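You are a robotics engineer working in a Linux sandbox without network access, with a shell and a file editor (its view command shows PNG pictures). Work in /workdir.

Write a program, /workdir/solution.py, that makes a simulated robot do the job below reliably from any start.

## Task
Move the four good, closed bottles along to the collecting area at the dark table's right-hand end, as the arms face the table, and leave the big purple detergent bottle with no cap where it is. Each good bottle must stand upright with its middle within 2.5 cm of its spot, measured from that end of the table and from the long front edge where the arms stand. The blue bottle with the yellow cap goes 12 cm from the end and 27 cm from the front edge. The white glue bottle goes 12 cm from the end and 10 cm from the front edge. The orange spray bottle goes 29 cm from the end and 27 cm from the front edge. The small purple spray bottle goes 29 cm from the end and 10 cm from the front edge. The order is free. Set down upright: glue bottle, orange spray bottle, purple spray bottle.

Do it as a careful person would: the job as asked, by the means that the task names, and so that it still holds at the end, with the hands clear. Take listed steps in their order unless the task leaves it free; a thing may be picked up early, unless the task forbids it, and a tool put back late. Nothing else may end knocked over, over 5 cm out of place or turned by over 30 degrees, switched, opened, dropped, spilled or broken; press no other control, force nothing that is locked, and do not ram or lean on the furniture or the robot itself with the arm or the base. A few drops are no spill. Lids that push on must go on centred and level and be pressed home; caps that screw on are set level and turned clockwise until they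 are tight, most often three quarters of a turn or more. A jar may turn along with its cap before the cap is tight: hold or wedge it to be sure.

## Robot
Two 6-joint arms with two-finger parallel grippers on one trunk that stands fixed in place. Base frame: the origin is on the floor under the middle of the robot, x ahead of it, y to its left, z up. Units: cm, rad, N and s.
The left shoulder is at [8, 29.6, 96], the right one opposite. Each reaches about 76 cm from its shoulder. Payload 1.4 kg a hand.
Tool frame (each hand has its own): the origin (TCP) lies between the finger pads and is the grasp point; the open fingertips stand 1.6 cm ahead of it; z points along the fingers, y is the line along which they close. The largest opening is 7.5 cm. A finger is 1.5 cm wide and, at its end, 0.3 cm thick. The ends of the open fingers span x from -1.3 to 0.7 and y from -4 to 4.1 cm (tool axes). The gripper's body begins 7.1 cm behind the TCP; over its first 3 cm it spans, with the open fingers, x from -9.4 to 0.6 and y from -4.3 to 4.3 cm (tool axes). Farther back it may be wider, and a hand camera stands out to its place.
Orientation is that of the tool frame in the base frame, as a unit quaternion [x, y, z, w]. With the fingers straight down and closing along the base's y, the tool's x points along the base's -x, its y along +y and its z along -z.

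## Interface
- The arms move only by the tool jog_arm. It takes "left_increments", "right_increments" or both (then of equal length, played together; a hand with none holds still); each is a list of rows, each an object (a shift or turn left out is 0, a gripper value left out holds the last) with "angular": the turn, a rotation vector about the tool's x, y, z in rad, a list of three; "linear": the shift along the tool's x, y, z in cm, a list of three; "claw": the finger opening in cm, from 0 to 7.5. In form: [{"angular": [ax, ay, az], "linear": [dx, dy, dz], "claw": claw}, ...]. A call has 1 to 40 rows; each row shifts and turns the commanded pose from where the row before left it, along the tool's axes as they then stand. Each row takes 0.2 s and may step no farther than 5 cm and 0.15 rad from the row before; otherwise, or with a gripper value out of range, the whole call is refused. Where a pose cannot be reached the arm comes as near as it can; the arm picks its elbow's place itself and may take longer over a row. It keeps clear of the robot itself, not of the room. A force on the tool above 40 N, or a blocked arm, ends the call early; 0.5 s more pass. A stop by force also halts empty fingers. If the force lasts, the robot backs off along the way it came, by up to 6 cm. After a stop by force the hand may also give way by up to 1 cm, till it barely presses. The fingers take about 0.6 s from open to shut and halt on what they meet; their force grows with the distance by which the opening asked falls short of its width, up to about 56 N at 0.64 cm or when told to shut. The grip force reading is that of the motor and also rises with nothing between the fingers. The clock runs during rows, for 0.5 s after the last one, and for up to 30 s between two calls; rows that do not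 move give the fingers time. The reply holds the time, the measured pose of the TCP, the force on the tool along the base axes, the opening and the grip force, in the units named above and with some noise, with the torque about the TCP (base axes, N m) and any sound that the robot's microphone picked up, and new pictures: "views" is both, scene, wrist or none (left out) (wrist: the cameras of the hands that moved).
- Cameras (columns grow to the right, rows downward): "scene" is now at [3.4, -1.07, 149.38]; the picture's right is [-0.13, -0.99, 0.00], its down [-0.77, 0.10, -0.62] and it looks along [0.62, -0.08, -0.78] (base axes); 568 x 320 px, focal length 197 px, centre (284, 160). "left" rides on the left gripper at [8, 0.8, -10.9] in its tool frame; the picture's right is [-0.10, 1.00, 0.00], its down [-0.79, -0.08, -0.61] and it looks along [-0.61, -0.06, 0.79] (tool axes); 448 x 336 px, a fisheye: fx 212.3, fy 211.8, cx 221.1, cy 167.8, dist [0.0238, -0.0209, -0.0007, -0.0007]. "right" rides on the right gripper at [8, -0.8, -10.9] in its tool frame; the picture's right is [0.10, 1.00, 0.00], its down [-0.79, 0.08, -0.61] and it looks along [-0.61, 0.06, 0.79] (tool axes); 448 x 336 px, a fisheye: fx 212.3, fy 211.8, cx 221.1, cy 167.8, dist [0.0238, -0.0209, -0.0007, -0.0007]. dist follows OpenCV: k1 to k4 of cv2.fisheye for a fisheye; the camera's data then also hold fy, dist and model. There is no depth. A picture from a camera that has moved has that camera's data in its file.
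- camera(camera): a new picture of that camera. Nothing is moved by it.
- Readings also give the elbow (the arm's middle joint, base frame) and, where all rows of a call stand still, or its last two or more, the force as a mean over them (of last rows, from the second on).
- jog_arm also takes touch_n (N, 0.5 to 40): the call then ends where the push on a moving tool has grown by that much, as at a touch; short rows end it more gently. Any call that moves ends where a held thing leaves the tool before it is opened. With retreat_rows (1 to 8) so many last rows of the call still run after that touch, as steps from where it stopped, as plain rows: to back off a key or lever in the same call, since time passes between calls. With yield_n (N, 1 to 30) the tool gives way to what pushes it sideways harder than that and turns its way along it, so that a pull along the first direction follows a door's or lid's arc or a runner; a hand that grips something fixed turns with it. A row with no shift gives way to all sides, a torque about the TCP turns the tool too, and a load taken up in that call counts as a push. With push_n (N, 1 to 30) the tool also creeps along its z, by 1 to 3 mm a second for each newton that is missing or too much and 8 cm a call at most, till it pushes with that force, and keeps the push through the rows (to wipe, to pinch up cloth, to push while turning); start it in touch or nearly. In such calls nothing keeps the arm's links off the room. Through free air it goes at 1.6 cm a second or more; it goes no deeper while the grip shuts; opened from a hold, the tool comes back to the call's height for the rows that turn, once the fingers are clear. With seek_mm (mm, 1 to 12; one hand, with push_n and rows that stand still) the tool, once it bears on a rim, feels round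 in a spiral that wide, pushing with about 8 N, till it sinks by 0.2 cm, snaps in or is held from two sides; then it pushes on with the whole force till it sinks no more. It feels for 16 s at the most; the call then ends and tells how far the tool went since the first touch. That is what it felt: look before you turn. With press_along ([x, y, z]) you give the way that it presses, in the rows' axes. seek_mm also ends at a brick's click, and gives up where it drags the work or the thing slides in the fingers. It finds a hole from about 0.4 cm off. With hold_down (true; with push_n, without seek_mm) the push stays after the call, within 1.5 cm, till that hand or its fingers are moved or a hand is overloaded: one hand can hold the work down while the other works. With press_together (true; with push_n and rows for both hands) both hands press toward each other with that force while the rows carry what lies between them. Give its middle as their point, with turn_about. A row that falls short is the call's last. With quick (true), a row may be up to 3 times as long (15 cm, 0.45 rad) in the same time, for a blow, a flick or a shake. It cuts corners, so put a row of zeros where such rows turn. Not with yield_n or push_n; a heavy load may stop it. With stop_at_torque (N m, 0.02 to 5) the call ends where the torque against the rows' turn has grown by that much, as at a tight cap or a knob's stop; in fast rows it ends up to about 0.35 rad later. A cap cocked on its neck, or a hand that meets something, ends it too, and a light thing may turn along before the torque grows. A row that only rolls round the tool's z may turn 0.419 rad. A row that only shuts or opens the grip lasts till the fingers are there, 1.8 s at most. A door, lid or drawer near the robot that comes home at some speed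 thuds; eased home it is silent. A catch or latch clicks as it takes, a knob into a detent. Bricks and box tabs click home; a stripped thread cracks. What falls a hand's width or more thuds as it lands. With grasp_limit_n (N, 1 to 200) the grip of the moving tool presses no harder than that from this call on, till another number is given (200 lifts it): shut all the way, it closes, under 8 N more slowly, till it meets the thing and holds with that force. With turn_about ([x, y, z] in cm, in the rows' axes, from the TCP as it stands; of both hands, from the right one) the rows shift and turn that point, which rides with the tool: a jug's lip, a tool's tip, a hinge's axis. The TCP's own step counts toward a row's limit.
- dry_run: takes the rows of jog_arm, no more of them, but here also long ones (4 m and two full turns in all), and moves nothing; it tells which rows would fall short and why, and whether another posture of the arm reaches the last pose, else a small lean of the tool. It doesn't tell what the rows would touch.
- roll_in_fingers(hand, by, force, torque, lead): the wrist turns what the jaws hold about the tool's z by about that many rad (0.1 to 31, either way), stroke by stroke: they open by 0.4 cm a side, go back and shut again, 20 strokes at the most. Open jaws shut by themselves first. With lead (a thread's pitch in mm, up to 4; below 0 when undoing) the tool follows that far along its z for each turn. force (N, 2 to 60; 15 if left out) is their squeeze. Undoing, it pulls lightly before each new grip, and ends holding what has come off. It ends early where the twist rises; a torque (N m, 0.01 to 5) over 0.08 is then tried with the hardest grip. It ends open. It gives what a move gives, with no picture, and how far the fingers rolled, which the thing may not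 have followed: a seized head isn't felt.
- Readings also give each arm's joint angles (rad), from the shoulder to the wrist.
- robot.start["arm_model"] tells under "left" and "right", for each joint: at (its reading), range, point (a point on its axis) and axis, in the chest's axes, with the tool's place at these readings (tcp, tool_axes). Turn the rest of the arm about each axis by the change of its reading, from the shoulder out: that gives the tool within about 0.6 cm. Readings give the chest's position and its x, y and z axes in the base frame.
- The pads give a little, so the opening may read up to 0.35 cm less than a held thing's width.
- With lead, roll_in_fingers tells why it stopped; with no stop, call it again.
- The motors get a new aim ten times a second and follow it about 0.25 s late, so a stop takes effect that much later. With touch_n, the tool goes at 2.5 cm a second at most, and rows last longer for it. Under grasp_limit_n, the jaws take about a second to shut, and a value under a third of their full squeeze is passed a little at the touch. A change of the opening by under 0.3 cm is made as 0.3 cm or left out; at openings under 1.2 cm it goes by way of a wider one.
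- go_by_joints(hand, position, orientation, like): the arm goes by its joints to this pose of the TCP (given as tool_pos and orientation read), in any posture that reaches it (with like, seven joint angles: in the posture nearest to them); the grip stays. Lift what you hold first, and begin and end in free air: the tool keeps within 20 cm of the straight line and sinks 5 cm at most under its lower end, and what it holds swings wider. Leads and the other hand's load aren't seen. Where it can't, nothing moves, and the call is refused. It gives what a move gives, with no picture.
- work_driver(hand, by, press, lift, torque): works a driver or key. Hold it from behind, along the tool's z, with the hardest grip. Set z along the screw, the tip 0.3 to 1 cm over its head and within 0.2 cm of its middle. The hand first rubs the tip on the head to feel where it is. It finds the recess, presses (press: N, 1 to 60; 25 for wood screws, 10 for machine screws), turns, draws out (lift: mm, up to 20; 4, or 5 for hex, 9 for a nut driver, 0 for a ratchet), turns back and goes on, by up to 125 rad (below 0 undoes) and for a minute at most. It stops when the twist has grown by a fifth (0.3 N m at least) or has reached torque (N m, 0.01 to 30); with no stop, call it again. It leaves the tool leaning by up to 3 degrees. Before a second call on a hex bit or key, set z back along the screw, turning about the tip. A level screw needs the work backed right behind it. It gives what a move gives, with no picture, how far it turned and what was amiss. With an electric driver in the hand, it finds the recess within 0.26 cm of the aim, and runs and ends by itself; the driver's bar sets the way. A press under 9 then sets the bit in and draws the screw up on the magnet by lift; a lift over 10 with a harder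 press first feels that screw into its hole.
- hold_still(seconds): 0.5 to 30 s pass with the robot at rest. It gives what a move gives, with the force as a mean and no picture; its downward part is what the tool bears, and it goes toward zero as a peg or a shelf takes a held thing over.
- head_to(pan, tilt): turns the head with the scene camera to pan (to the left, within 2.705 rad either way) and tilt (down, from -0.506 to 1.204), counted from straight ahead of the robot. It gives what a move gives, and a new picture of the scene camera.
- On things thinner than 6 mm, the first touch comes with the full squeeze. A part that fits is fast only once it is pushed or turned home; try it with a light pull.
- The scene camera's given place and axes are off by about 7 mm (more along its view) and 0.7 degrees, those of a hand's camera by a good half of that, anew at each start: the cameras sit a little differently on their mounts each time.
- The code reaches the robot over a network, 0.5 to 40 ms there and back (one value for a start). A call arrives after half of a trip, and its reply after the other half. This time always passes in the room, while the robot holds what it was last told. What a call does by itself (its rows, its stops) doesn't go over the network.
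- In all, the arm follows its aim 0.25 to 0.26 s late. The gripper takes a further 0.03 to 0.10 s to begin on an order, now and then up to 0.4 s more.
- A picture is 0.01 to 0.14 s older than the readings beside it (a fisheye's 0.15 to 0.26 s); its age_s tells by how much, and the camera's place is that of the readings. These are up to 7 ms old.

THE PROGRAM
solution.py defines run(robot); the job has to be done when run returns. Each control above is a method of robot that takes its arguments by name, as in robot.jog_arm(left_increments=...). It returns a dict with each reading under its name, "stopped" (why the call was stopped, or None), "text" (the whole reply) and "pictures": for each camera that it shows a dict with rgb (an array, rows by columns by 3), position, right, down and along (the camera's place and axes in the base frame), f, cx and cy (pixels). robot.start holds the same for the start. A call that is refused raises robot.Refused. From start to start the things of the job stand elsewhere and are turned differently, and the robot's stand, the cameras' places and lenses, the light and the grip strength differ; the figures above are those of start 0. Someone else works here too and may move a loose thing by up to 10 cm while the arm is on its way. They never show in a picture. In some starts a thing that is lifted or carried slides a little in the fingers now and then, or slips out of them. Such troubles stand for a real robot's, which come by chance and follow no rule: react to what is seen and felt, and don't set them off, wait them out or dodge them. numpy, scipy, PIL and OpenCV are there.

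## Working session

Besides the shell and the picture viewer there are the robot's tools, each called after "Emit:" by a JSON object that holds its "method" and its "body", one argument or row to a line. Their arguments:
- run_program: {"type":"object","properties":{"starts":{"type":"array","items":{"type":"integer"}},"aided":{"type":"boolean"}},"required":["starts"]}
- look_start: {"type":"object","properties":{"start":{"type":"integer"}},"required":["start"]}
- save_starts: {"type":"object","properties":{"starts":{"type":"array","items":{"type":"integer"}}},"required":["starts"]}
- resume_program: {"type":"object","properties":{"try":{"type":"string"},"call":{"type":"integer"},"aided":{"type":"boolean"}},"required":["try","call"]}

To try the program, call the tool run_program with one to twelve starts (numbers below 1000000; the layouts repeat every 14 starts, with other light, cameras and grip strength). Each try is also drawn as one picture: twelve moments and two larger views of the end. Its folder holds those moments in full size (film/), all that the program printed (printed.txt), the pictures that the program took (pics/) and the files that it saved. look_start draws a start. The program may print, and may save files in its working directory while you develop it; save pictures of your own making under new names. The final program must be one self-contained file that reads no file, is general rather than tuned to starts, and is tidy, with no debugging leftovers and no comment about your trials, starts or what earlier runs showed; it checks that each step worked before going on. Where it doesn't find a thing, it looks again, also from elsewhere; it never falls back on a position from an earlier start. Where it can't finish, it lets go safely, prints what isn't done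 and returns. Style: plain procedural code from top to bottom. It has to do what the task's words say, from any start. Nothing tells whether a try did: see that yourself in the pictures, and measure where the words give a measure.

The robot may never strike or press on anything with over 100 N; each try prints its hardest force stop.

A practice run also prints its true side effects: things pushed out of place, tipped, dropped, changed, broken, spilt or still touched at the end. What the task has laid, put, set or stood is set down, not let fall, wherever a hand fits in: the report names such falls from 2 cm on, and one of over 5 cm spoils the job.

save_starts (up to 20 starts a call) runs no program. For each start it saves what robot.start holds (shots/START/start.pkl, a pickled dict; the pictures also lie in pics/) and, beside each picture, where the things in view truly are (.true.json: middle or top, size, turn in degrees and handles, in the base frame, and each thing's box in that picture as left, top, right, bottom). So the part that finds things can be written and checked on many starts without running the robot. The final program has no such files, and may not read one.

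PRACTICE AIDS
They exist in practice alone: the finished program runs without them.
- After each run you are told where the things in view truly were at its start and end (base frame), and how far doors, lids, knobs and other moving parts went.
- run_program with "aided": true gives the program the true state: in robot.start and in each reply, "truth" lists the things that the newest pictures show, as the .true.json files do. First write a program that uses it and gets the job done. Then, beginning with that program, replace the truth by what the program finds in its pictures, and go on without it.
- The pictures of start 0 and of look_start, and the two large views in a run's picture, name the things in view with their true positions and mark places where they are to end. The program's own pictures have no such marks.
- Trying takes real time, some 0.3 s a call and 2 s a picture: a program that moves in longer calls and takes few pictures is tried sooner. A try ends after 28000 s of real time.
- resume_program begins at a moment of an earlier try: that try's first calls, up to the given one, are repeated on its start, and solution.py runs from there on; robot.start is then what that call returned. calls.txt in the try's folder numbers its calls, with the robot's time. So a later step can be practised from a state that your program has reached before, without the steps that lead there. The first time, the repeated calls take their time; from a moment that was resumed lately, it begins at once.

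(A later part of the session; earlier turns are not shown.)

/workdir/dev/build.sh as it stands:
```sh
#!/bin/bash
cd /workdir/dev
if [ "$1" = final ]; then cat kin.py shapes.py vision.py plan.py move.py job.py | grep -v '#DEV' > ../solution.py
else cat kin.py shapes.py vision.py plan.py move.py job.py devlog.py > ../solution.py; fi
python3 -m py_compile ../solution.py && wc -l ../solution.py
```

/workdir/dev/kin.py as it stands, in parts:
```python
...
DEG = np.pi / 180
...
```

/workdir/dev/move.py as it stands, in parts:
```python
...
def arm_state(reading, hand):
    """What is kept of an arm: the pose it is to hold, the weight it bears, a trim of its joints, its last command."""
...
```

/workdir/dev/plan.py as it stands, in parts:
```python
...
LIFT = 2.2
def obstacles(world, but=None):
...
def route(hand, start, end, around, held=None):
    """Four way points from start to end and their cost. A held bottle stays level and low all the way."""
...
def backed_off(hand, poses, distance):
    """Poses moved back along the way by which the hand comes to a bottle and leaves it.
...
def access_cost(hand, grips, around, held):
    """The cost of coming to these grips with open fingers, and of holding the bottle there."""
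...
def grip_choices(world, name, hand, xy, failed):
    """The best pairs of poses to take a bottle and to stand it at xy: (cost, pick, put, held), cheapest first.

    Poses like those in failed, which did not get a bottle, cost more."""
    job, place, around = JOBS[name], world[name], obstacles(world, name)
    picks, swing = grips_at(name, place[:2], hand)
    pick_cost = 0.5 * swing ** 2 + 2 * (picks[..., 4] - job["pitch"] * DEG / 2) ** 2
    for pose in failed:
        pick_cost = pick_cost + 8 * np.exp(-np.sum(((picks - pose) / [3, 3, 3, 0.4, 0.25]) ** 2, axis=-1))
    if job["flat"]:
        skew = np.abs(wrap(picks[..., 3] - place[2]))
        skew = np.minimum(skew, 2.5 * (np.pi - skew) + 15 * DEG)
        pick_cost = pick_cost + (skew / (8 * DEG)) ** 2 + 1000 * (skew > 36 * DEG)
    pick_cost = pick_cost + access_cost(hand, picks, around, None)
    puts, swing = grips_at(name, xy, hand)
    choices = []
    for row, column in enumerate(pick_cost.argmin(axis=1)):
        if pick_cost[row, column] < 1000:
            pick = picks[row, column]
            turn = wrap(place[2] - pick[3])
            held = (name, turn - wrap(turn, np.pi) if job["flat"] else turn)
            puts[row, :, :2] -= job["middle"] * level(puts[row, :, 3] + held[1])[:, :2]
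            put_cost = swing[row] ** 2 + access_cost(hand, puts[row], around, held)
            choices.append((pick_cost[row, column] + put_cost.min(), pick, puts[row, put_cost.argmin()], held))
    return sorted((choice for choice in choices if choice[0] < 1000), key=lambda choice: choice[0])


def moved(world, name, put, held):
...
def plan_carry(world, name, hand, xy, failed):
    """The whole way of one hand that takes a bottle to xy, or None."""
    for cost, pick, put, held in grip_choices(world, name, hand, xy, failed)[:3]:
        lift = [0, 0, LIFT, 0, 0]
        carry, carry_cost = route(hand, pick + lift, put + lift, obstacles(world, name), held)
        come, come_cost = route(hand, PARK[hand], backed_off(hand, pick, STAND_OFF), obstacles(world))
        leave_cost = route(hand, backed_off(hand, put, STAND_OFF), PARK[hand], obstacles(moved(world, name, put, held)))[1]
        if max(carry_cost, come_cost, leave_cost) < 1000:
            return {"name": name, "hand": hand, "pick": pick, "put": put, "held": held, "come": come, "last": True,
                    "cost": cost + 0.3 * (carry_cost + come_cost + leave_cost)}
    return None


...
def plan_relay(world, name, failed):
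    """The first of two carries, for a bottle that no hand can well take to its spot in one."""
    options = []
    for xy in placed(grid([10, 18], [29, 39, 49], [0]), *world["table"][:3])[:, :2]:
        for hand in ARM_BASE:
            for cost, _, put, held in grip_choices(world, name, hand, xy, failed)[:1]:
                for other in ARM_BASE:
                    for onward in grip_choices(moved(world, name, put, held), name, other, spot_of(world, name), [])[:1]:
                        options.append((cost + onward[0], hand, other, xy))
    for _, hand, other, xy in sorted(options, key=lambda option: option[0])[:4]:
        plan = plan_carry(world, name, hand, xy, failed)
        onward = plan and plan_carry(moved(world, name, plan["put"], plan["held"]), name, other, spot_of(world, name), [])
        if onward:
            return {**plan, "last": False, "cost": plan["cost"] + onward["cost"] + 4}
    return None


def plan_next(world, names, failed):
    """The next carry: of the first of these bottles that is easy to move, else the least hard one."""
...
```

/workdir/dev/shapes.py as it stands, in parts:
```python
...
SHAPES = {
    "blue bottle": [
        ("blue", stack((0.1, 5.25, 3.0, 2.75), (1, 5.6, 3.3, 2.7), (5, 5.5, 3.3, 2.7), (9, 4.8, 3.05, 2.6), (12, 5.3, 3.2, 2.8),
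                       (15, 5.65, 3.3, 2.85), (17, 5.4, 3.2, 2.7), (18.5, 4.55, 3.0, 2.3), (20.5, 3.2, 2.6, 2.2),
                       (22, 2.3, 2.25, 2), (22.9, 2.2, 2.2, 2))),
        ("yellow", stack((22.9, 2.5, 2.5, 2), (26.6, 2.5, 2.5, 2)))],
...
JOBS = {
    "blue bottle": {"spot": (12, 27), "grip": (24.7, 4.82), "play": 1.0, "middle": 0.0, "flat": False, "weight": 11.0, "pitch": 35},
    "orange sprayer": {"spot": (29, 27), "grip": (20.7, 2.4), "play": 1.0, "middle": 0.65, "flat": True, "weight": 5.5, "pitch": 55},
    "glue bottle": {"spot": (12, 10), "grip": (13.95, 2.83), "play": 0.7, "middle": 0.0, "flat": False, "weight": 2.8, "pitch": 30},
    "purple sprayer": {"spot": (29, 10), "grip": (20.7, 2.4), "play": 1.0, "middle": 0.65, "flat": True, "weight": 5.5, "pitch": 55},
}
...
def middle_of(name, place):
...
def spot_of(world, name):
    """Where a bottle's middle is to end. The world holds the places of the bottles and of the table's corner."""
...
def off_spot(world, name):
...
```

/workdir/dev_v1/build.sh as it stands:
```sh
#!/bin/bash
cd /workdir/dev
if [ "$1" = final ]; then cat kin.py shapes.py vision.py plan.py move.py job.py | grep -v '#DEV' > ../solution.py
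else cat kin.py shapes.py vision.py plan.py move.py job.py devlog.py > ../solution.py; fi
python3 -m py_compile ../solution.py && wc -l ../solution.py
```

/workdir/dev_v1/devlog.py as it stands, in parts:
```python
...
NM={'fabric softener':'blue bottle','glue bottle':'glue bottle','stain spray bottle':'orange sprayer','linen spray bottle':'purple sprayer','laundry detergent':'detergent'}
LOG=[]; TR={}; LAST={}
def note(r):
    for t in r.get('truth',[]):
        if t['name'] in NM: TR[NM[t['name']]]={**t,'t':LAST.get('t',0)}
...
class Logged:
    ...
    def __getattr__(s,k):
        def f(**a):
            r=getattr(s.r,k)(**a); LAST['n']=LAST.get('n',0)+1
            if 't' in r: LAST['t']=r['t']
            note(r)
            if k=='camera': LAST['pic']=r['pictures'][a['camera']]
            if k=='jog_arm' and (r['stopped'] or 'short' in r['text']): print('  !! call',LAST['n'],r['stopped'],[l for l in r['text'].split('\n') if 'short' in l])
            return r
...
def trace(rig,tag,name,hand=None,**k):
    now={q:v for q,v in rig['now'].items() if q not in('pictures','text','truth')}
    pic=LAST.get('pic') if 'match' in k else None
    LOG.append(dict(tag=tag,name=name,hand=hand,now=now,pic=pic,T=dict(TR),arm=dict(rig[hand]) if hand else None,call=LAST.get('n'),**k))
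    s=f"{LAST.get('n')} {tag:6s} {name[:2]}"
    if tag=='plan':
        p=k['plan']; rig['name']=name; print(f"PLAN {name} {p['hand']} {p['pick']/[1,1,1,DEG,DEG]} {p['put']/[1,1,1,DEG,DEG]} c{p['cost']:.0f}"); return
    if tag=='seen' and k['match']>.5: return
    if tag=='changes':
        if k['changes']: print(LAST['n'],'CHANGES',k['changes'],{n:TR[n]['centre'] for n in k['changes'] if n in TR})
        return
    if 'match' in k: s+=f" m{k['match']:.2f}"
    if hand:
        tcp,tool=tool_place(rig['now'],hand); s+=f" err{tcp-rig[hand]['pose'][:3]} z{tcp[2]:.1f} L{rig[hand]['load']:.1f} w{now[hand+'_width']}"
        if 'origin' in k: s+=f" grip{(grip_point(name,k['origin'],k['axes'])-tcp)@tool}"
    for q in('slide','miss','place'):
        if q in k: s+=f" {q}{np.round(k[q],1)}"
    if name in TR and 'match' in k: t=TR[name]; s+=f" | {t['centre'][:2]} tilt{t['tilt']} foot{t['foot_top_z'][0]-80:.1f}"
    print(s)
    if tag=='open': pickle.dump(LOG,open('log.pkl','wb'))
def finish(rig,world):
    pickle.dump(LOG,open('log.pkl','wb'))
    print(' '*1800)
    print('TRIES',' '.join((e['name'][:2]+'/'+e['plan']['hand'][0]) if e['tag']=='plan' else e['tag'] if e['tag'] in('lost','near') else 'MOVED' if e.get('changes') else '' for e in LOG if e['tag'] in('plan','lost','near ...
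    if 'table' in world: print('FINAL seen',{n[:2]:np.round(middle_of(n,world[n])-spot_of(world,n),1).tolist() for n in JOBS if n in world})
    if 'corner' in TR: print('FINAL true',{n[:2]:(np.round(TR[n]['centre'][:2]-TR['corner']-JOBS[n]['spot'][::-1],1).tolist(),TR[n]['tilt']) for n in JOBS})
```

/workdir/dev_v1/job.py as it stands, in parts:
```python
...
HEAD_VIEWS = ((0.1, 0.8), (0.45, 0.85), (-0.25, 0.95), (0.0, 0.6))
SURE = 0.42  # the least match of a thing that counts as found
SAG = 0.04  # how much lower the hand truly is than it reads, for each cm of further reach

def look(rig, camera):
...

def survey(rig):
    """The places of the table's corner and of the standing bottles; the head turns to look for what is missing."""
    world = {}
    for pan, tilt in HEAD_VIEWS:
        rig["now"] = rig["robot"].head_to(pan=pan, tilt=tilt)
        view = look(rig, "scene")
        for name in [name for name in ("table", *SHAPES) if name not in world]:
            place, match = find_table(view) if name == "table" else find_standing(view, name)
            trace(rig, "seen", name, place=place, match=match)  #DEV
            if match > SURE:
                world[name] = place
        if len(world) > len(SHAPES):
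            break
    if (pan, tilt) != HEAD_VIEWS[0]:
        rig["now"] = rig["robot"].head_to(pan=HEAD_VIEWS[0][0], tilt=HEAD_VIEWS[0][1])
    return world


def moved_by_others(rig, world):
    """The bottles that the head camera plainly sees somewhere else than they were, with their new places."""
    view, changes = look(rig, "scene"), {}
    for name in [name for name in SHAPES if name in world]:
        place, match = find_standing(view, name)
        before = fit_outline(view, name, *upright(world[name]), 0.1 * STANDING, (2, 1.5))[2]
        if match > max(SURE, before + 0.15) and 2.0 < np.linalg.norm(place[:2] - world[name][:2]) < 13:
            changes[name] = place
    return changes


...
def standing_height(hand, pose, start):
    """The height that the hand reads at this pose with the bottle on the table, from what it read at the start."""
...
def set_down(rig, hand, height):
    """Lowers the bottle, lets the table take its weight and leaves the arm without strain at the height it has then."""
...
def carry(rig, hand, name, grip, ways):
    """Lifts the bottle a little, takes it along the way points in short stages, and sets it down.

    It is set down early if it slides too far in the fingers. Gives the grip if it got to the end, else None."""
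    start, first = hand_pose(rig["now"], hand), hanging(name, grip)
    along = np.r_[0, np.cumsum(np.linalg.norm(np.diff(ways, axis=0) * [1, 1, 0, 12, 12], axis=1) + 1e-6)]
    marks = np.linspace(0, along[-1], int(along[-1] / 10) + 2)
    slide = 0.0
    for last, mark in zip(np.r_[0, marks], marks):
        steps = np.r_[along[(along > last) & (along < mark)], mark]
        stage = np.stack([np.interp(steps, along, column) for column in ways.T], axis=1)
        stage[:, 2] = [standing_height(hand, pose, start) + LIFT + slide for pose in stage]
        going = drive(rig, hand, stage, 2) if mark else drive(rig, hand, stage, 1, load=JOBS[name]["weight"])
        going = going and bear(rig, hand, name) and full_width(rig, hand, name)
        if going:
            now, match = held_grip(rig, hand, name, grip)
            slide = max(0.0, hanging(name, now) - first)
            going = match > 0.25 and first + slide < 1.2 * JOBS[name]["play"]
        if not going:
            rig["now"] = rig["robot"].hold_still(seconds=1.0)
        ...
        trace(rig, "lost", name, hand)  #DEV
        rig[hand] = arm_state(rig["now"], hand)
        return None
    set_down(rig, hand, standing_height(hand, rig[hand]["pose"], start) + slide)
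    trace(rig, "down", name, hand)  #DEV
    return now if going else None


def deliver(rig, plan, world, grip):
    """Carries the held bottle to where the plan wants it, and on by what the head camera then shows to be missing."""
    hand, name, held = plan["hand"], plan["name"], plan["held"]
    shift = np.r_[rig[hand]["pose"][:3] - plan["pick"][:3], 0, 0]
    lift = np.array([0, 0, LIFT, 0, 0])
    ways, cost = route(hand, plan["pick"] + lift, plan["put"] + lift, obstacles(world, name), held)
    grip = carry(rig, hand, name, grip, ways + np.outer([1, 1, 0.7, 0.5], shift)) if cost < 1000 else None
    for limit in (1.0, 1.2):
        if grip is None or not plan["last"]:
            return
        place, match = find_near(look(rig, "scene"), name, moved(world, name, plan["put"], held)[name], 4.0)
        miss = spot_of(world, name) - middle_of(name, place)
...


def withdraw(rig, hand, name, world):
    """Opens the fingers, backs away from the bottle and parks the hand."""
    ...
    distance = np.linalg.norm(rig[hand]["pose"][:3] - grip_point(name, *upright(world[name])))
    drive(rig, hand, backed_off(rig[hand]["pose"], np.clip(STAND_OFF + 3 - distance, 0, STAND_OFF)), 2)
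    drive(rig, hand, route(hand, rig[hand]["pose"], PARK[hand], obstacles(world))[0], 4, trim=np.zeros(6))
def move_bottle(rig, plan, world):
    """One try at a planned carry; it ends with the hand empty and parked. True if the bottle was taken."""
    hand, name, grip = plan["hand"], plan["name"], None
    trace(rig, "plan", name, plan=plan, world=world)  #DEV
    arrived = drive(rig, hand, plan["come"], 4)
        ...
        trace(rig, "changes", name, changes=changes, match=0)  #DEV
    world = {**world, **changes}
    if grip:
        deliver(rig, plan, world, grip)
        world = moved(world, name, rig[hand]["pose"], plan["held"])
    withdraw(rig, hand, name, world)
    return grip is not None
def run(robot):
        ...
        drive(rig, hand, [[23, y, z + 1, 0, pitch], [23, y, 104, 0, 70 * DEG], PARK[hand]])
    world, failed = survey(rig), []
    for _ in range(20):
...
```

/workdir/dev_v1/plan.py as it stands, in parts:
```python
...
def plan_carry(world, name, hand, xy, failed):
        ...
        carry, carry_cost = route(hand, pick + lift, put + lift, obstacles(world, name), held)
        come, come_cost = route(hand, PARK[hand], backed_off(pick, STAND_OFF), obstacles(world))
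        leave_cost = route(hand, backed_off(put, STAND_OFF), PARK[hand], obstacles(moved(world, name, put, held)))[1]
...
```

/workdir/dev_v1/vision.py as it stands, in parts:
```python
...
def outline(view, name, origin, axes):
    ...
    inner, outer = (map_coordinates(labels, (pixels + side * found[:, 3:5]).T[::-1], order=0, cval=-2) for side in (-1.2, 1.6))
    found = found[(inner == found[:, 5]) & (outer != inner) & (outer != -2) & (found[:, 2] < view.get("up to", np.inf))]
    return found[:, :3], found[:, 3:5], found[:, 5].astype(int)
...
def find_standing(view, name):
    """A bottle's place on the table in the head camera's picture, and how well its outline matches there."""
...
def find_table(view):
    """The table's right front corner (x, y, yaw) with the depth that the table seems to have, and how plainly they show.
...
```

```bash
cd /workdir && ls runs/009_start55 && python3 - <<'E'
def sub(f,a,b):
    s=open(f).read(); assert s.count(a)==1,(f,a); open(f,'w').write(s.replace(a,b))
sub('dev/vision.py',' & (found[:, 2] < view.get("up to", np.inf))','')
p='dev/plan.py'
sub(p,'''            put_cost = swing[row] ** 2 + access_cost(hand, puts[row], around, held)
''','''            twist = (puts[row, :, 3] - pick[3]) ** 2 * np.exp(-np.linalg.norm(xy - place[:2]) / 6)
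            put_cost = swing[row] ** 2 + 10 * twist + access_cost(hand, puts[row], around, held)
''')
sub(p,' "last": True,','')
sub(p,' "last": False,','')
j='dev/job.py'
s=open(j).read()
s=s.replace("backed_off(pick,","backed_off(hand, pick,").replace('backed_off(rig[hand]["pose"],','backed_off(hand, rig[hand]["pose"],')
a=s.index('def survey'); b=s.index('def moved_by_others')
s=s[:a]+'''def survey(rig, world):
    """Brings the places in the world up to date, turning the head for what is missing. Gives what stayed unseen."""
    missing = list(SHAPES) if "table" in world else ["table", *SHAPES]
    for pan, tilt in HEAD_VIEWS:
        rig["now"] = rig["robot"].head_to(pan=pan, tilt=tilt)
        view = look(rig, "scene")
        for name in missing.copy():
            place, match = find_table(view) if name == "table" else find_standing(view, name)
            trace(rig, "seen", name, place=place, match=match)  #DEV
            if match > (SURE if name != "detergent" else 0.75 * SURE):
                world[name] = place
                missing.remove(name)
        if not missing:
            break
    if (pan, tilt) != HEAD_VIEWS[0]:
        rig["now"] = rig["robot"].head_to(pan=HEAD_VIEWS[0][0], tilt=HEAD_VIEWS[0][1])
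    return missing


'''+s[b:]
s=s.replace('''    It is set down early if it slides too far in the fingers. Gives the grip if it got to the end, else None."""''','''    It is set down early if it slides too far in the fingers or if the arm is stopped."""''')
s=s.replace('''        rig[hand] = arm_state(rig["now"], hand)
        return None
    set_down(rig, hand, standing_height(hand, rig[hand]["pose"], start) + slide)
    trace(rig, "down", name, hand)  #DEV
    return now if going else None
''','''        rig[hand] = arm_state(rig["now"], hand)
    else:
        set_down(rig, hand, standing_height(hand, rig[hand]["pose"], start) + slide)
        trace(rig, "down" if going else "early", name, hand)  #DEV
''')
a=s.index('def deliver'); b=s.index('def withdraw')
s=s[:a]+'''def deliver(rig, plan, world, grip):
    """Carries the held bottle as far as planned, counted from where the hand found it, and a little on for the arm's lag."""
    hand, name, lift = plan["hand"], plan["name"], np.array([0, 0, LIFT, 0, 0])
    ways, cost = route(hand, plan["pick"] + lift, plan["put"] + lift, obstacles(world, name), plan["held"])
    travel = (plan["put"] - plan["pick"]) * [1, 1, 0, 0, 0]
    lag = travel * LAG / max(np.linalg.norm(travel), 8.0)
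    if cost < 1000:
        carry(rig, hand, name, grip, ways + rig[hand]["pose"] - plan["pick"] + np.outer([0, 0, 0.5, 1], lag))


'''+s[b:]
s=s.replace("SAG = 0.04","LAG = 1.2  # how far the hand truly stays behind its reading at the end of a carry\nSAG = 0.04")
s=s.replace('''    world = {**world, **changes}
''','''    world.update(changes)
''').replace('''        world = moved(world, name, rig[hand]["pose"], plan["held"])
''','''        world.update(moved(world, name, rig[hand]["pose"], plan["held"]))
''').replace("plan=plan, world=world)","plan=plan, world=dict(world))")
a=s.index('    world, failed = survey(rig), []')
s=s[:a]+'''    world, failed, tries = {}, [], dict.fromkeys(JOBS, 0)
    missing = survey(rig, world)
    while "table" in world:
        names = [name for name in JOBS if name in world and tries[name] < MOST_TRIES
                 and off_spot(world, name) > min(1.4 + 0.1 * tries[name], 2.0)]
        plan = plan_next(world, names, failed)
        if plan is None:
            break
        tries[plan["name"]] += 1
        failed = [] if move_bottle(rig, plan, world) else failed + [plan["pick"]]
        missing = survey(rig, world)
    for name in JOBS:
        if "table" in missing or name in missing:
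            print(f"Not done: the {name} or the table's corner is not to be seen standing.")
        elif off_spot(world, name) > 2.5:
            print(f"Not done: the {name} stands {off_spot(world, name):.1f} cm from its spot.")
    finish(rig, world)  #DEV
'''
s=s.replace("LAG = 1.2","MOST_TRIES = 12  # for each bottle\nLAG = 1.2")
open(j,'w').write(s)
d='dev/devlog.py'
s=open(d).read()
s=s.replace("LOG=[]; TR={}; LAST={}","LOG=[]; TR={}; LAST={}\ndef detail(*a):\n    with open('details.txt','a') as f: print(*a,file=f)")
s=s.replace("print('  !! call'","detail('  !! call'").replace('print(f"PLAN','detail(f"PLAN').replace("    print(s)\n","    detail(s)\n").replace("    print(' '*1800)\n","")
s=s.replace("""    if tag=='open': pickle.dump(LOG,open('log.pkl','wb'))\n""","")
a=s.index("    print('TRIES'")
s=s[:a]+'''    out=''
    for i,e in enumerate(LOG):
        if e['tag']=='plan': out+=f" | {e['name'][:2]}/{e['plan']['hand'][0]}"+(f" off{off_spot(e['world'],e['name']):.1f}" if off_spot(e['world'],e['name'])<5 else '')
        if e['tag'] in('lost','early','closed'): out+=' '+{'closed':'c'}.get(e['tag'],e['tag'])
        if e['tag']=='down': out+=' ok'
        if e.get('changes'): out+=' MOVED'
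    print('TRIES',out)
    if 'table' in world: print('seen',{n[:2]:np.round(middle_of(n,world[n])-spot_of(world,n),1).tolist() for n in JOBS if n in world})
    if 'corner' in TR: print('true',{n[:2]:np.round(TR[n]['centre'][:2]-TR['corner']-JOBS[n]['spot'][::-1],1).tolist() for n in JOBS},'tilt',[TR[n]['tilt'] for n in JOBS])
'''
open(d,'w').write(s)
E
dev/build.sh
```

```text
calls.txt
film
film.png
log.pkl
pics
printed.txt
solution.py
926 ../solution.py
```

```bash
cd /workdir && python3 - <<'E'
def sub(f,a,b):
    s=open(f).read(); assert s.count(a)==1,(f,a); open(f,'w').write(s.replace(a,b))
j='dev/job.py'
sub(j,'''    if cost < 1000:
        carry(rig, hand, name, grip, ways + rig[hand]["pose"] - plan["pick"] + np.outer([0, 0, 0.5, 1], lag))
''','''    shift = rig[hand]["pose"] - plan["pick"]
    if cost < 1000:
        carry(rig, hand, name, grip, ways + shift + np.outer([0, 0, 0.5, 1], lag))
        world.update(moved(world, name, rig[hand]["pose"] - shift - lag, plan["held"]))
''')
sub(j,'''        world.update(moved(world, name, rig[hand]["pose"], plan["held"]))
''','')
E
dev/build.sh
```

```text
927 ../solution.py
```

Emit:
{"method": "run_program", "body": {
  "starts": [69,56,60,58,64,65,62,67],
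  "aided": true
}}

```text
start 69: the program ran to its end; ended at 407 s after 244 calls; force stops 0; side effects: none; picture: runs/010_start69/film.png
truly, at the start (base frame, cm): fabric softener middle [73.2, 7.2, 93.1], turned -90.0 degrees; table right end top [58.5, -14.0, 80.0], turned -90.0 degrees; glue bottle middle [46.6, 9.2, 88.7], turned -178.0 degrees; stain spray bottle middle [62.2, 25.0, 91.2], turned -90.0 degrees; linen spray bottle middle [48.8, 22.8, 91.2], turned -90.0 degrees; linen spray bottle trigger middle [48.8, 25.9, 98.0], turned to -0.0 degrees (shut 0.0, open 20.0); laundry detergent middle [59.0, 42.8, 94.1], turned -90.0 degrees; stain spray bottle trigger middle [62.2, 28.1, 98.0], turned to -0.0 degrees (shut 0.0, open 20.0); chevron reflector middle [70.4, 22.0, 80.0], its own corners [[67.7, 25.8, 80.0], [67.7, 18.2, 80.0], [74.0, 22.0, 80.0], [74.0, 22.0, 80.0]], 100% lying open
truly, at the end (base frame, cm): fabric softener middle [66.6, -20.7, 93.1], turned -126.0 degrees; table right end top [58.5, -14.0, 80.0], turned -90.0 degrees; glue bottle middle [49.0, -21.5, 88.7], turned 151.0 degrees; stain spray bottle middle [66.8, -3.8, 91.2], turned 112.0 degrees; linen spray bottle middle [48.0, -3.0, 91.2], turned -142.0 degrees; laundry detergent middle [59.0, 42.8, 94.1], turned -90.0 degrees
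truly, parts that move: linen spray bottle trigger turns from 0 (shut) to 20 (open) degrees: -0 at the start, -0 to -0 on the way, -0 at the end; stain spray bottle trigger turns from 0 (shut) to 20 (open) degrees: -0 at the start, -0 to -0 on the way, -0 at the end
TRIES  | bl/l c ok | bl/r c ok | gl/r c ok | pu/r c ok | or/l c ok | or/l off1.7 c ok
seen {'bl': [0.6, 0.3], 'or': [0.7, 0.5], 'gl': [0.4, -0.7], 'pu': [-1.0, 0.9]}
true {'bl': [0.6, 0.3], 'or': [0.8, 0.2], 'gl': [0.0, -0.5], 'pu': [-1.0, 1.0]} tilt [0, 0, 0, 0]

start 56: the program ran to its end; ended at 275 s after 167 calls; force stops 0; side effects: none; picture: runs/010_start56/film.png
truly, at the start (base frame, cm): fabric softener middle [58.2, 15.8, 93.1], turned -90.0 degrees; table right end top [58.5, -24.0, 80.0], turned -90.0 degrees; glue bottle middle [46.6, 18.8, 88.7], turned 30.0 degrees; stain spray bottle middle [61.9, 34.8, 91.2], turned -90.0 degrees; linen spray bottle middle [45.0, 33.0, 91.2], turned -90.0 degrees; linen spray bottle trigger middle [45.0, 36.1, 98.0], turned to -0.0 degrees (shut 0.0, open 20.0); lid middle [58.2, 15.8, 104.8], turned -90.0 degrees; stain spray bottle trigger middle [61.9, 37.9, 98.0], turned to -0.0 degrees (shut 0.0, open 20.0); laundry detergent middle [59.0, 51.0, 94.1], turned -90.0 degrees; chevron reflector middle [70.4, 12.0, 80.0], its own corners [[67.7, 15.8, 80.0], [67.7, 8.2, 80.0], [74.0, 12.0, 80.0], [74.0, 12.0, 80.0]], 100% lying open
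truly, at the end (base frame, cm): fabric softener middle [66.2, -30.8, 93.1], turned -131.0 degrees; table right end top [58.5, -24.0, 80.0], turned -90.0 degrees; glue bottle middle [49.0, -30.5, 88.7], turned -21.0 degrees; stain spray bottle middle [65.1, -14.1, 91.2], turned 144.0 degrees; linen spray bottle middle [48.1, -14.2, 91.2], turned 137.0 degrees; linen spray bottle trigger middle [50.4, -16.2, 98.0], turned to -0.0 degrees (shut 0.0, open 20.0); laundry detergent middle [59.0, 51.0, 94.1], turned -90.0 degrees; lid middle [66.2, -30.8, 104.8], turned -131.0 degrees
truly, parts that move: linen spray bottle trigger turns from 0 (shut) to 20 (open) degrees: -0 at the start, -0 to -0 on the way, -0 at the end; stain spray bottle trigger turns from 0 (shut) to 20 (open) degrees: -0 at the start, -0 to -0 on the way, -0 at the end
TRIES  | bl/r c ok | gl/r c ok | or/l c ok | pu/l c ok
seen {'bl': [-0.1, 0.3], 'or': [-1.1, -0.5], 'gl': [0.1, 0.3], 'pu': [-1.2, -0.6]}
true {'bl': [0.2, 0.2], 'or': [-0.9, -0.1], 'gl': [0.0, 0.5], 'pu': [-0.9, -0.2]} tilt [0, 0, 0, 0]

start 60: the program ran to its end; ended at 391 s after 247 calls; force stops 0; side effects: none; picture: runs/010_start60/film.png
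truly, at the start (base frame, cm): fabric softener middle [50.1, 23.2, 93.1], turned -90.0 degrees; table right end top [53.5, -19.0, 80.0], turned -90.0 degrees; glue bottle middle [41.8, 14.9, 88.7], turned -163.0 degrees; stain spray bottle middle [50.5, 37.1, 91.2], turned -90.0 degrees; linen spray bottle middle [41.8, 40.1, 91.2], turned -90.0 degrees; linen spray bottle trigger middle [41.8, 43.2, 98.0], turned to -0.0 degrees (shut 0.0, open 20.0); stain spray bottle trigger middle [50.5, 40.2, 98.0], turned to -0.0 degrees (shut 0.0, open 20.0); lid middle [50.1, 23.2, 104.8], turned -90.0 degrees; laundry detergent middle [54.0, 55.9, 94.1], turned -90.0 degrees; chevron reflector middle [65.4, 17.0, 80.0], its own corners [[62.7, 20.8, 80.0], [62.7, 13.2, 80.0], [69.0, 17.0, 80.0], [69.0, 17.0, 80.0]], 100% lying open
truly, at the end (base frame, cm): fabric softener middle [61.7, -25.4, 93.2], turned -171.0 degrees; table right end top [53.5, -19.0, 80.0], turned -90.0 degrees; glue bottle middle [44.3, -25.1, 88.7], turned 163.0 degrees; stain spray bottle middle [60.8, -9.3, 91.2], turned 132.0 degrees; linen spray bottle middle [44.0, -9.3, 91.2], turned 137.0 degrees; laundry detergent middle [54.0, 55.9, 94.1], turned -90.0 degrees; lid middle [61.7, -25.3, 104.9], turned -171.0 degrees
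truly, parts that move: linen spray bottle trigger turns from 0 (shut) to 20 (open) degrees: -0 at the start, -0 to -0 on the way, -0 at the end; stain spray bottle trigger turns from 0 (shut) to 20 (open) degrees: -0 at the start, -0 to -0 on the way, -0 at the end
TRIES  | bl/r c ok | bl/r off2.1 c ok | gl/r c ok | gl/r off1.8 c ok | pu/l c ok | or/l c ok
seen {'bl': [0.6, 0.7], 'or': [-0.4, -0.3], 'gl': [0.5, 0.8], 'pu': [-0.3, -0.3]}
true {'bl': [0.7, 0.6], 'or': [-0.2, -0.3], 'gl': [0.3, 0.9], 'pu': [0.0, -0.3]} tilt [0, 0, 0, 0]

start 58: the program ran to its end; ended at 263 s after 151 calls; force stops 0; side effects: none; picture: runs/010_start58/film.png
truly, at the start (base frame, cm): fabric softener middle [51.8, 8.7, 93.1], turned -90.0 degrees; table right end top [58.5, -19.0, 80.0], turned -90.0 degrees; glue bottle middle [47.2, 19.9, 88.7], turned 2.0 degrees; stain spray bottle middle [59.8, 33.5, 91.2], turned -90.0 degrees; linen spray bottle middle [47.4, 32.6, 91.2], turned -90.0 degrees; linen spray bottle trigger middle [47.4, 35.7, 98.0], turned to -0.0 degrees (shut 0.0, open 20.0); stain spray bottle trigger middle [59.8, 36.6, 98.0], turned to -0.0 degrees (shut 0.0, open 20.0); laundry detergent middle [59.0, 48.7, 94.1], turned -90.0 degrees; lid middle [51.8, 8.7, 104.8], turned -90.0 degrees; chevron reflector middle [70.4, 17.0, 80.0], its own corners [[67.7, 20.8, 80.0], [67.7, 13.2, 80.0], [74.0, 17.0, 80.0], [74.0, 17.0, 80.0]], 100% lying open
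truly, at the end (base frame, cm): fabric softener middle [65.9, -26.1, 93.1], turned -126.0 degrees; table right end top [58.5, -19.0, 80.0], turned -90.0 degrees; glue bottle middle [49.2, -25.5, 88.8], turned -58.0 degrees; stain spray bottle middle [66.6, -8.4, 91.2], turned 134.0 degrees; linen spray bottle middle [49.2, -7.8, 91.2], turned 140.0 degrees; laundry detergent middle [59.0, 48.7, 94.1], turned -90.0 degrees; linen spray bottle trigger middle [51.6, -9.8, 98.0], turned to -0.0 degrees (shut 0.0, open 20.0); lid middle [65.9, -26.1, 104.8], turned -126.0 degrees
truly, parts that move: linen spray bottle trigger turns from 0 (shut) to 20 (open) degrees: -0 at the start, -0 to -0 on the way, -0 at the end; stain spray bottle trigger turns from 0 (shut) to 20 (open) degrees: -0 at the start, -0 to -0 on the way, -0 at the end
TRIES  | bl/r c ok | gl/r c ok | pu/l c ok | or/l c ok
seen {'bl': [-0.5, -0.0], 'or': [0.0, 0.4], 'gl': [0.1, 0.4], 'pu': [-0.1, 0.9]}
true {'bl': [-0.1, -0.1], 'or': [0.6, 0.6], 'gl': [0.2, 0.5], 'pu': [0.2, 1.2]} tilt [0, 0, 0, 0]

start 64: the program ran to its end; ended at 431 s after 263 calls; force stops 0; side effects: none; picture: runs/010_start64/film.png
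truly, at the start (base frame, cm): fabric softener middle [56.6, 14.0, 93.1], turned -90.0 degrees; table right end top [58.5, -24.0, 80.0], turned -90.0 degrees; glue bottle middle [45.8, 15.1, 88.7], turned -168.0 degrees; stain spray bottle middle [55.8, 37.6, 91.2], turned -90.0 degrees; linen spray bottle middle [45.7, 38.3, 91.2], turned -90.0 degrees; linen spray bottle trigger middle [45.7, 41.4, 98.0], turned to -0.0 degrees (shut 0.0, open 20.0); lid middle [56.6, 14.0, 104.8], turned -90.0 degrees; laundry detergent middle [59.0, 54.6, 94.1], turned -90.0 degrees; chevron reflector middle [70.4, 12.0, 80.0], its own corners [[67.7, 15.8, 80.0], [67.7, 8.2, 80.0], [74.0, 12.0, 80.0], [74.0, 12.0, 80.0]], 100% lying open
truly, at the end (base frame, cm): fabric softener middle [67.2, -31.3, 93.2], turned -128.0 degrees; table right end top [58.5, -24.0, 80.0], turned -90.0 degrees; glue bottle middle [48.7, -30.6, 88.7], turned 141.0 degrees; stain spray bottle middle [67.3, -15.3, 91.2], turned 133.0 degrees; linen spray bottle middle [49.3, -14.1, 91.2], turned 132.0 degrees; linen spray bottle trigger middle [51.4, -16.4, 98.0], turned to -0.0 degrees (shut 0.0, open 20.0); laundry detergent middle [59.0, 54.6, 94.1], turned -90.0 degrees; lid middle [67.2, -31.3, 104.9], turned -128.0 degrees
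truly, parts that move: linen spray bottle trigger turns from 0 (shut) to 20 (open) degrees: -0 at the start, -0 to -0 on the way, -0 at the end; stain spray bottle trigger turns from 0 (shut) to 20 (open) degrees: -0 at the start, -0 to -0 on the way, -0 at the end
TRIES  | bl/r c ok | bl/r off2.2 c ok | bl/r off1.6 c ok | gl/r c ok | pu/l c ok | or/l c ok | or/l c ok
seen {'bl': [1.4, 0.1], 'or': [1.2, -0.7], 'gl': [0.0, 0.6], 'pu': [0.5, 0.2]}
true {'bl': [1.2, -0.3], 'or': [1.3, -1.3], 'gl': [-0.3, 0.4], 'pu': [0.3, -0.1]} tilt [0, 0, 0, 0]

start 65: the program ran to its end; ended at 515 s after 309 calls; force stops 0; side effects: none; picture: runs/010_start65/film.png
truly, at the start (base frame, cm): fabric softener middle [69.0, 3.9, 93.1], turned -90.0 degrees; table right end top [58.5, -19.0, 80.0], turned -90.0 degrees; glue bottle middle [47.9, 20.7, 88.7], turned 52.0 degrees; stain spray bottle middle [56.4, 31.2, 91.2], turned -90.0 degrees; linen spray bottle middle [46.3, 35.6, 91.2], turned -90.0 degrees; linen spray bottle trigger middle [46.3, 38.7, 98.0], turned to -0.0 degrees (shut 0.0, open 20.0); stain spray bottle trigger middle [56.4, 34.3, 98.0], turned to -0.0 degrees (shut 0.0, open 20.0); laundry detergent middle [59.0, 52.8, 94.1], turned -90.0 degrees; chevron reflector middle [70.4, 17.0, 80.0], its own corners [[67.7, 20.8, 80.0], [67.7, 13.2, 80.0], [74.0, 17.0, 80.0], [74.0, 17.0, 80.0]], 100% lying open
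truly, at the end (base frame, cm): fabric softener middle [67.2, -27.4, 93.1], turned -114.0 degrees; table right end top [58.5, -19.0, 80.0], turned -90.0 degrees; glue bottle middle [49.0, -26.0, 88.7], turned 12.0 degrees; stain spray bottle middle [65.5, -10.1, 91.2], turned 136.0 degrees; linen spray bottle middle [48.2, -9.8, 91.2], turned 142.0 degrees; laundry detergent middle [59.0, 52.8, 94.1], turned -90.0 degrees; linen spray bottle trigger middle [50.6, -11.6, 98.0], turned to -0.0 degrees (shut 0.0, open 20.0); lid middle [67.2, -27.4, 104.8], turned -114.0 degrees
truly, parts that move: linen spray bottle trigger turns from 0 (shut) to 20 (open) degrees: -0 at the start, -0 to -0 on the way, -0 at the end; stain spray bottle trigger turns from 0 (shut) to 20 (open) degrees: -0 at the start, -0 to -0 on the way, -0 at the end
TRIES  | bl/r c ok | bl/r off2.0 c ok | bl/r off1.6 c ok | gl/r c ok | gl/r off3.0 c ok | pu/l c ok | or/l c ok | or/l off2.2 c ok | pu/l off2.8 c ok
seen {'bl': [1.3, -1.1], 'or': [-0.7, -0.6], 'gl': [0.3, 0.2], 'pu': [-0.6, -0.3]}
true {'bl': [1.2, -1.4], 'or': [-0.5, -1.1], 'gl': [0.0, 0.0], 'pu': [-0.8, -0.8]} tilt [0, 0, 0, 0]

start 62: the program ran to its end; ended at 301 s after 177 calls; force stops 0; side effects: none; picture: runs/010_start62/film.png
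truly, at the start (base frame, cm): fabric softener middle [60.2, 6.4, 93.1], turned -90.0 degrees; table right end top [53.5, -14.0, 80.0], turned -90.0 degrees; glue bottle middle [42.9, 7.3, 88.7], turned -148.0 degrees; stain spray bottle middle [51.7, 18.0, 91.2], turned -90.0 degrees; linen spray bottle middle [42.3, 18.6, 91.2], turned -90.0 degrees; linen spray bottle trigger middle [42.3, 21.7, 98.0], turned to -0.0 degrees (shut 0.0, open 20.0); laundry detergent middle [54.0, 36.0, 94.1], turned -90.0 degrees; stain spray bottle trigger middle [51.7, 21.1, 98.0], turned to -0.0 degrees (shut 0.0, open 20.0); chevron reflector middle [65.4, 22.0, 80.0], its own corners [[62.7, 25.8, 80.0], [62.7, 18.2, 80.0], [69.0, 22.0, 80.0], [69.0, 22.0, 80.0]], 100% lying open; lid middle [60.2, 6.4, 104.8], turned -90.0 degrees
truly, at the end (base frame, cm): fabric softener middle [62.0, -21.9, 93.2], turned -118.0 degrees; table right end top [53.5, -14.0, 80.0], turned -90.0 degrees; glue bottle middle [44.7, -20.8, 88.8], turned 166.0 degrees; stain spray bottle middle [61.1, -4.0, 91.2], turned -143.0 degrees; linen spray bottle middle [44.0, -3.3, 91.2], turned -136.0 degrees; laundry detergent middle [54.0, 36.0, 94.1], turned -90.0 degrees; lid middle [62.0, -21.9, 104.9], turned -118.0 degrees
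truly, parts that move: linen spray bottle trigger turns from 0 (shut) to 20 (open) degrees: -0 at the start, -0 to -0 on the way, -0 at the end; stain spray bottle trigger turns from 0 (shut) to 20 (open) degrees: -0 at the start, -0 to -0 on the way, -0 at the end
TRIES  | bl/r c ok | bl/r off2.1 c ok | or/r c ok | gl/r c ok | pu/r c ok
seen {'bl': [1.0, -0.6], 'or': [-0.1, 0.0], 'gl': [0.9, 0.3], 'pu': [-0.1, 0.6]}
true {'bl': [1.0, -0.9], 'or': [0.1, 0.0], 'gl': [0.7, 0.2], 'pu': [0.0, 0.7]} tilt [0, 0, 0, 0]

start 67: the program ran to its end; ended at 531 s after 322 calls; force stops 0; side effects: none; picture: runs/010_start67/film.png
truly, at the start (base frame, cm): fabric softener middle [57.1, 22.0, 93.1], turned -90.0 degrees; table right end top [58.5, -19.0, 80.0], turned -90.0 degrees; glue bottle middle [45.8, 11.4, 88.7], turned -101.0 degrees; stain spray bottle middle [59.0, 40.9, 91.2], turned -90.0 degrees; linen spray bottle middle [47.5, 37.4, 91.2], turned -90.0 degrees; linen spray bottle trigger middle [47.5, 40.5, 98.0], turned to -0.0 degrees (shut 0.0, open 20.0); lid middle [57.1, 22.0, 104.8], turned -90.0 degrees; stain spray bottle trigger middle [59.0, 44.0, 98.0], turned to -0.0 degrees (shut 0.0, open 20.0); laundry detergent middle [59.0, 59.1, 94.1], turned -90.0 degrees; chevron reflector middle [70.4, 17.0, 80.0], its own corners [[67.7, 20.8, 80.0], [67.7, 13.2, 80.0], [74.0, 17.0, 80.0], [74.0, 17.0, 80.0]], 100% lying open
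truly, at the end (base frame, cm): fabric softener middle [66.4, -26.5, 93.1], turned -137.0 degrees; table right end top [58.5, -19.0, 80.0], turned -90.0 degrees; glue bottle middle [48.9, -25.4, 88.7], turned -143.0 degrees; stain spray bottle middle [66.8, -9.0, 91.2], turned 126.0 degrees; linen spray bottle middle [49.7, -9.1, 91.2], turned 129.0 degrees; laundry detergent middle [59.0, 59.1, 94.1], turned -90.0 degrees; linen spray bottle trigger middle [51.6, -11.5, 98.0], turned to -0.0 degrees (shut 0.0, open 20.0)
truly, parts that move: linen spray bottle trigger turns from 0 (shut) to 20 (open) degrees: -0 at the start, -0 to -0 on the way, -0 at the end; stain spray bottle trigger turns from 0 (shut) to 20 (open) degrees: -0 at the start, -0 to -0 on the way, -0 at the end
TRIES  | bl/r c early | bl/r c ok | bl/r off1.6 c ok | gl/r c ok | gl/r off2.5 c ok | pu/l c ok | or/l c ok | pu/l off2.5 c ok | or/l off1.5 c ok
seen {'bl': [0.4, -0.3], 'or': [0.5, 0.3], 'gl': [0.2, 0.5], 'pu': [0.9, 0.2]}
true {'bl': [0.4, -0.5], 'or': [0.8, 0.0], 'gl': [-0.1, 0.6], 'pu': [0.7, -0.1]} tilt [0, 0, 0, 0]
```

```bash
cd /workdir && cat > dev/hist.py <<'E'
exec(open('/workdir/dev/lib.py').read())
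np.set_printoptions(precision=1)
for run in sys.argv[1:]:
    L=pickle.load(open(f'/workdir/runs/{run}/log.pkl','rb')); print(run); prev=None
    for e in L:
        T=e['T']
        if 'corner' not in T: continue
        rel={n:np.array(T[n]['centre'][:2])-T['corner']-(JOBS[n]['spot'][::-1] if n in JOBS else np.zeros(2)) for n in SHAPES if n in T}
        if e['tag']=='plan':
            P=e['plan']; n=e['name']; print(f" PLAN {n[:2]}/{P['hand'][0]} h{P['pick'][3]/DEG:.0f}>{P['put'][3]/DEG:.0f} p{P['pick'][4]/DEG:.0f} c{P['cost']:.0f} travel{(P['put']-P['pick'])[:2]} true{rel[n]} seen{middle_of(n,e['world'][n])-spot_of(e['world'],n)}")
        if e['tag'] in('closed','down','early','open') and np.linalg.norm((P['put']-P['pick'])[:2])<5:
            print('    ',e['tag'],'true',rel[n],'tilt',T[n]['tilt'],'want',e['arm']['pose'][:2],'read-want',np.array(e['now'][e['hand']+'_tool_pos'][:2])-e['arm']['pose'][:2])
        if prev is not None:
            for m in rel:
                if m in prev and m!=cur and np.linalg.norm(rel[m]-prev[m])>.25: print('   !!! moved',m,rel[m]-prev[m],'at',e['call'],e['tag'])
        prev=rel; cur=n if 'n' in dir() else None
E
python3 dev/hist.py 010_start65 010_start67 010_start64 010_start60
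```

```text
010_start65
 PLAN bl/r h29>4 p0 c2 travel[ -2.5 -30.2] true[ 3.  29.9] seen[ 2.5 30.2]
 PLAN bl/r h2>4 p15 c1 travel[-1.6  1.2] true[ 1.5 -1.6] seen[ 1.6 -1.2]
     closed true [ 1.5 -1.6] tilt 0 want [ 67.9 -28.1] read-want [0.1 0.2]
     down true [ 0.8 -0.9] tilt 2 want [ 66.  -26.7] read-want [ 0.7 -0.1]
     open true [ 1.4 -1. ] tilt 0 want [ 66.  -26.7] read-want [ 0.8 -0.2]
 PLAN bl/r h3>4 p15 c1 travel[-1.5  0.6] true[ 1.4 -1. ] seen[ 1.5 -0.6]
     closed true [ 1.4 -1. ] tilt 0 want [ 67.8 -27.6] read-want [0.2 0.2]
     down true [ 0.7 -1.3] tilt 2 want [ 66.1 -26.8] read-want [ 0.7 -0.2]
     open true [ 1.2 -1.4] tilt 0 want [ 66.1 -26.8] read-want [ 0.8 -0.4]
 PLAN gl/r h51>5 p25 c2 travel[  1.3 -47.1] true[-1.1 46.7] seen[-1.3 47.1]
 PLAN gl/r h2>-0 p25 c1 travel[-1.9  2.3] true[ 1.6 -2.5] seen[ 1.9 -2.3]
     closed true [ 1.6 -2.5] tilt 0 want [ 50.6 -28.6] read-want [-0.   0.1]
     down true [-0.1  0. ] tilt 1 want [ 48.4 -26. ] read-want [0.3 0.1]
     open true [0. 0.] tilt 0 want [ 48.4 -26. ] read-want [0.3 0.1]
 PLAN pu/l h77>-43 p25 c11 travel[  2.5 -43.8] true[-2.7 44.6] seen[-3.  44.9]
 PLAN or/l h66>-33 p15 c20 travel[  9.4 -39.3] true[-9.6 40.2] seen[-10.   40.3]
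 PLAN or/l h-45>-43 p0 c6 travel[-0.2  2.3] true[ 0.4 -2.7] seen[ 0.3 -2.2]
     closed true [ 0.4 -3. ] tilt 1 want [ 67.1 -12. ] read-want [0.2 0.2]
     down true [-0.3 -0.9] tilt 2 want [66.8 -9.4] read-want [ 0.1 -0.2]
     open true [-0.5 -1.1] tilt 0 want [66.8 -9.4] read-want [ 0.1 -0.2]
 PLAN pu/l h-39>-38 p25 c2 travel[-0.5  2.8] true[ 0.3 -3.2] seen[ 0.5 -2.8]
     closed true [ 0.5 -3.1] tilt 2 want [ 49.6 -11.3] read-want [0.5 0.2]
     down true [-0.5 -0.4] tilt 2 want [49.  -8.1] read-want [ 0.2 -0.1]
     open true [-0.8 -0.8] tilt 0 want [49.  -8.1] read-want [ 0.2 -0.1]
010_start67
 PLAN bl/r h66>4 p0 c18 travel[  9.2 -47.7] true[-8.9 48. ] seen[-9.2 47.7]
 PLAN bl/r h19>9 p15 c1 travel[  4.4 -14.9] true[-4.4 14.9] seen[-4.4 14.9]
 PLAN bl/r h3>4 p15 c1 travel[-0.7  1.5] true[ 0.6 -1.6] seen[ 0.7 -1.5]
     closed true [ 0.6 -1.6] tilt 0 want [ 68.8 -27.8] read-want [-0.1 -0.1]
     down true [ 0.2 -0.4] tilt 1 want [ 67.9 -26.1] read-want [ 0.1 -0.2]
     open true [ 0.4 -0.5] tilt 0 want [ 67.9 -26.1] read-want [ 0.1 -0.2]
 PLAN gl/r h46>6 p25 c2 travel[  3.  -37.5] true[-3.2 37.4] seen[-3.  37.5]
 PLAN gl/r h3>1 p25 c1 travel[-1.2  2.2] true[ 0.9 -2.1] seen[ 1.2 -2.2]
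     closed true [ 0.8 -2. ] tilt 1 want [ 51.  -28.2] read-want [0.2 0. ]
     down true [-0.1  0.6] tilt 0 want [ 49.6 -25.7] read-want [0.5 0. ]
     open true [-0.1  0.6] tilt 0 want [ 49.6 -25.7] read-want [0.5 0. ]
 PLAN pu/l h80>-42 p25 c8 travel[  1.1 -45.2] true[-1.5 46.4] seen[-1.7 46.3]
 PLAN or/l h71>-63 p0 c14 travel[  7.  -48.5] true[-7.  49.9] seen[-7.2 49.7]
 PLAN pu/l h-45>-47 p30 c2 travel[-2.4  0. ] true[ 2.2 -0.2] seen[2.5 0. ]
     closed true [ 2.4 -0.2] tilt 2 want [50.2 -9. ] read-want [-0.2 -0.2]
     down true [ 0.2 -0.4] tilt 3 want [47.4 -9. ] read-want [ 0.3 -0.5]
     open true [ 0.7 -0.1] tilt 0 want [47.4 -9. ] read-want [ 0.3 -0.4]
 PLAN or/l h-52>-53 p0 c6 travel[-1.6 -0.3] true[ 1.5 -0.1] seen[1.5 0.2]
     closed true [ 1.5 -0.2] tilt 2 want [66.7 -9.1] read-want [-0.2 -0.3]
     down true [ 0.4 -0.3] tilt 3 want [64.9 -9.5] read-want [ 0.  -0.2]
     open true [0.8 0. ] tilt 0 want [64.9 -9.5] read-want [ 0.1 -0.2]
010_start64
 PLAN bl/r h41>-1 p15 c3 travel[  9.7 -44.8] true[-9.4 45. ] seen[-9.7 44.8]
 PLAN bl/r h-0>-1 p15 c1 travel[-2. -1.] true[1.8 0.7] seen[2. 1.]
     closed true [1.8 0.7] tilt 0 want [ 68.5 -30.1] read-want [ 0.1 -0.1]
     down true [0.9 0.1] tilt 2 want [ 66.2 -31.3] read-want [0.9 0.3]
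     open true [ 1.4 -0.1] tilt 0 want [ 66.2 -31.3] read-want [0.9 0.3]
 PLAN bl/r h-1>-1 p15 c1 travel[-1.6 -0.2] true[ 1.4 -0.1] seen[1.6 0.2]
     closed true [ 1.4 -0.1] tilt 0 want [ 68.1 -31.1] read-want [ 0.1 -0.1]
     down true [ 0.7 -0.1] tilt 2 want [ 66.2 -31.3] read-want [0.7 0.1]
     open true [ 1.2 -0.3] tilt 0 want [ 66.2 -31.3] read-want [0.7 0. ]
 PLAN gl/r h49>-2 p25 c2 travel[  3.2 -46.1] true[-3.2 46.1] seen[-3.2 46.1]
 PLAN pu/l h80>-46 p25 c12 travel[  3.2 -50.8] true[-3.3 52.3] seen[-3.7 51.9]
 PLAN or/l h72>-49 p25 c18 travel[  1.7 -39.9] true[-10.2  51.6] seen[-10.6  51. ]
 PLAN or/l h-53>-47 p0 c6 travel[  7.4 -10.8] true[-7.4 10.3] seen[-7.5 10.8]
010_start60
 PLAN bl/r h80>5 p0 c8 travel[ 11.3 -48.4] true[-10.9  49.2] seen[-11.3  48.4]
 PLAN bl/r h7>5 p15 c1 travel[-0.5 -2.1] true[0.6 2.1] seen[0.5 2.1]
     closed true [0.6 2.1] tilt 0 want [ 63.1 -24.1] read-want [0.1 0.2]
     down true [0.4 0.2] tilt 2 want [ 62.5 -26.5] read-want [0.2 0.3]
     open true [0.7 0.7] tilt 0 want [ 62.5 -26.5] read-want [0.2 0.4]
 PLAN gl/r h51>22 p25 c2 travel[  2.1 -40.6] true[-2.2 40.9] seen[-2.1 40.6]
 PLAN gl/r h-5>-8 p25 c1 travel[-1.5  1. ] true[ 1.3 -0.9] seen[ 1.5 -1. ]
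     closed true [ 1.3 -1.2] tilt 2 want [ 46.  -27.5] read-want [-0.  -0.1]
     down true [0.1 0.1] tilt 5 want [ 44.4 -26.4] read-want [ 0.3 -0.1]
     open true [0.3 0.9] tilt 0 want [ 44.4 -26.4] read-want [ 0.3 -0.1]
 PLAN pu/l h80>-45 p40 c21 travel[  1.9 -47.5] true[-2.2 49.1] seen[-2.3 48.6]
 PLAN or/l h79>-50 p15 c8 travel[ 10.3 -44.4] true[-10.5  46.1] seen[-10.7  45.6]
```

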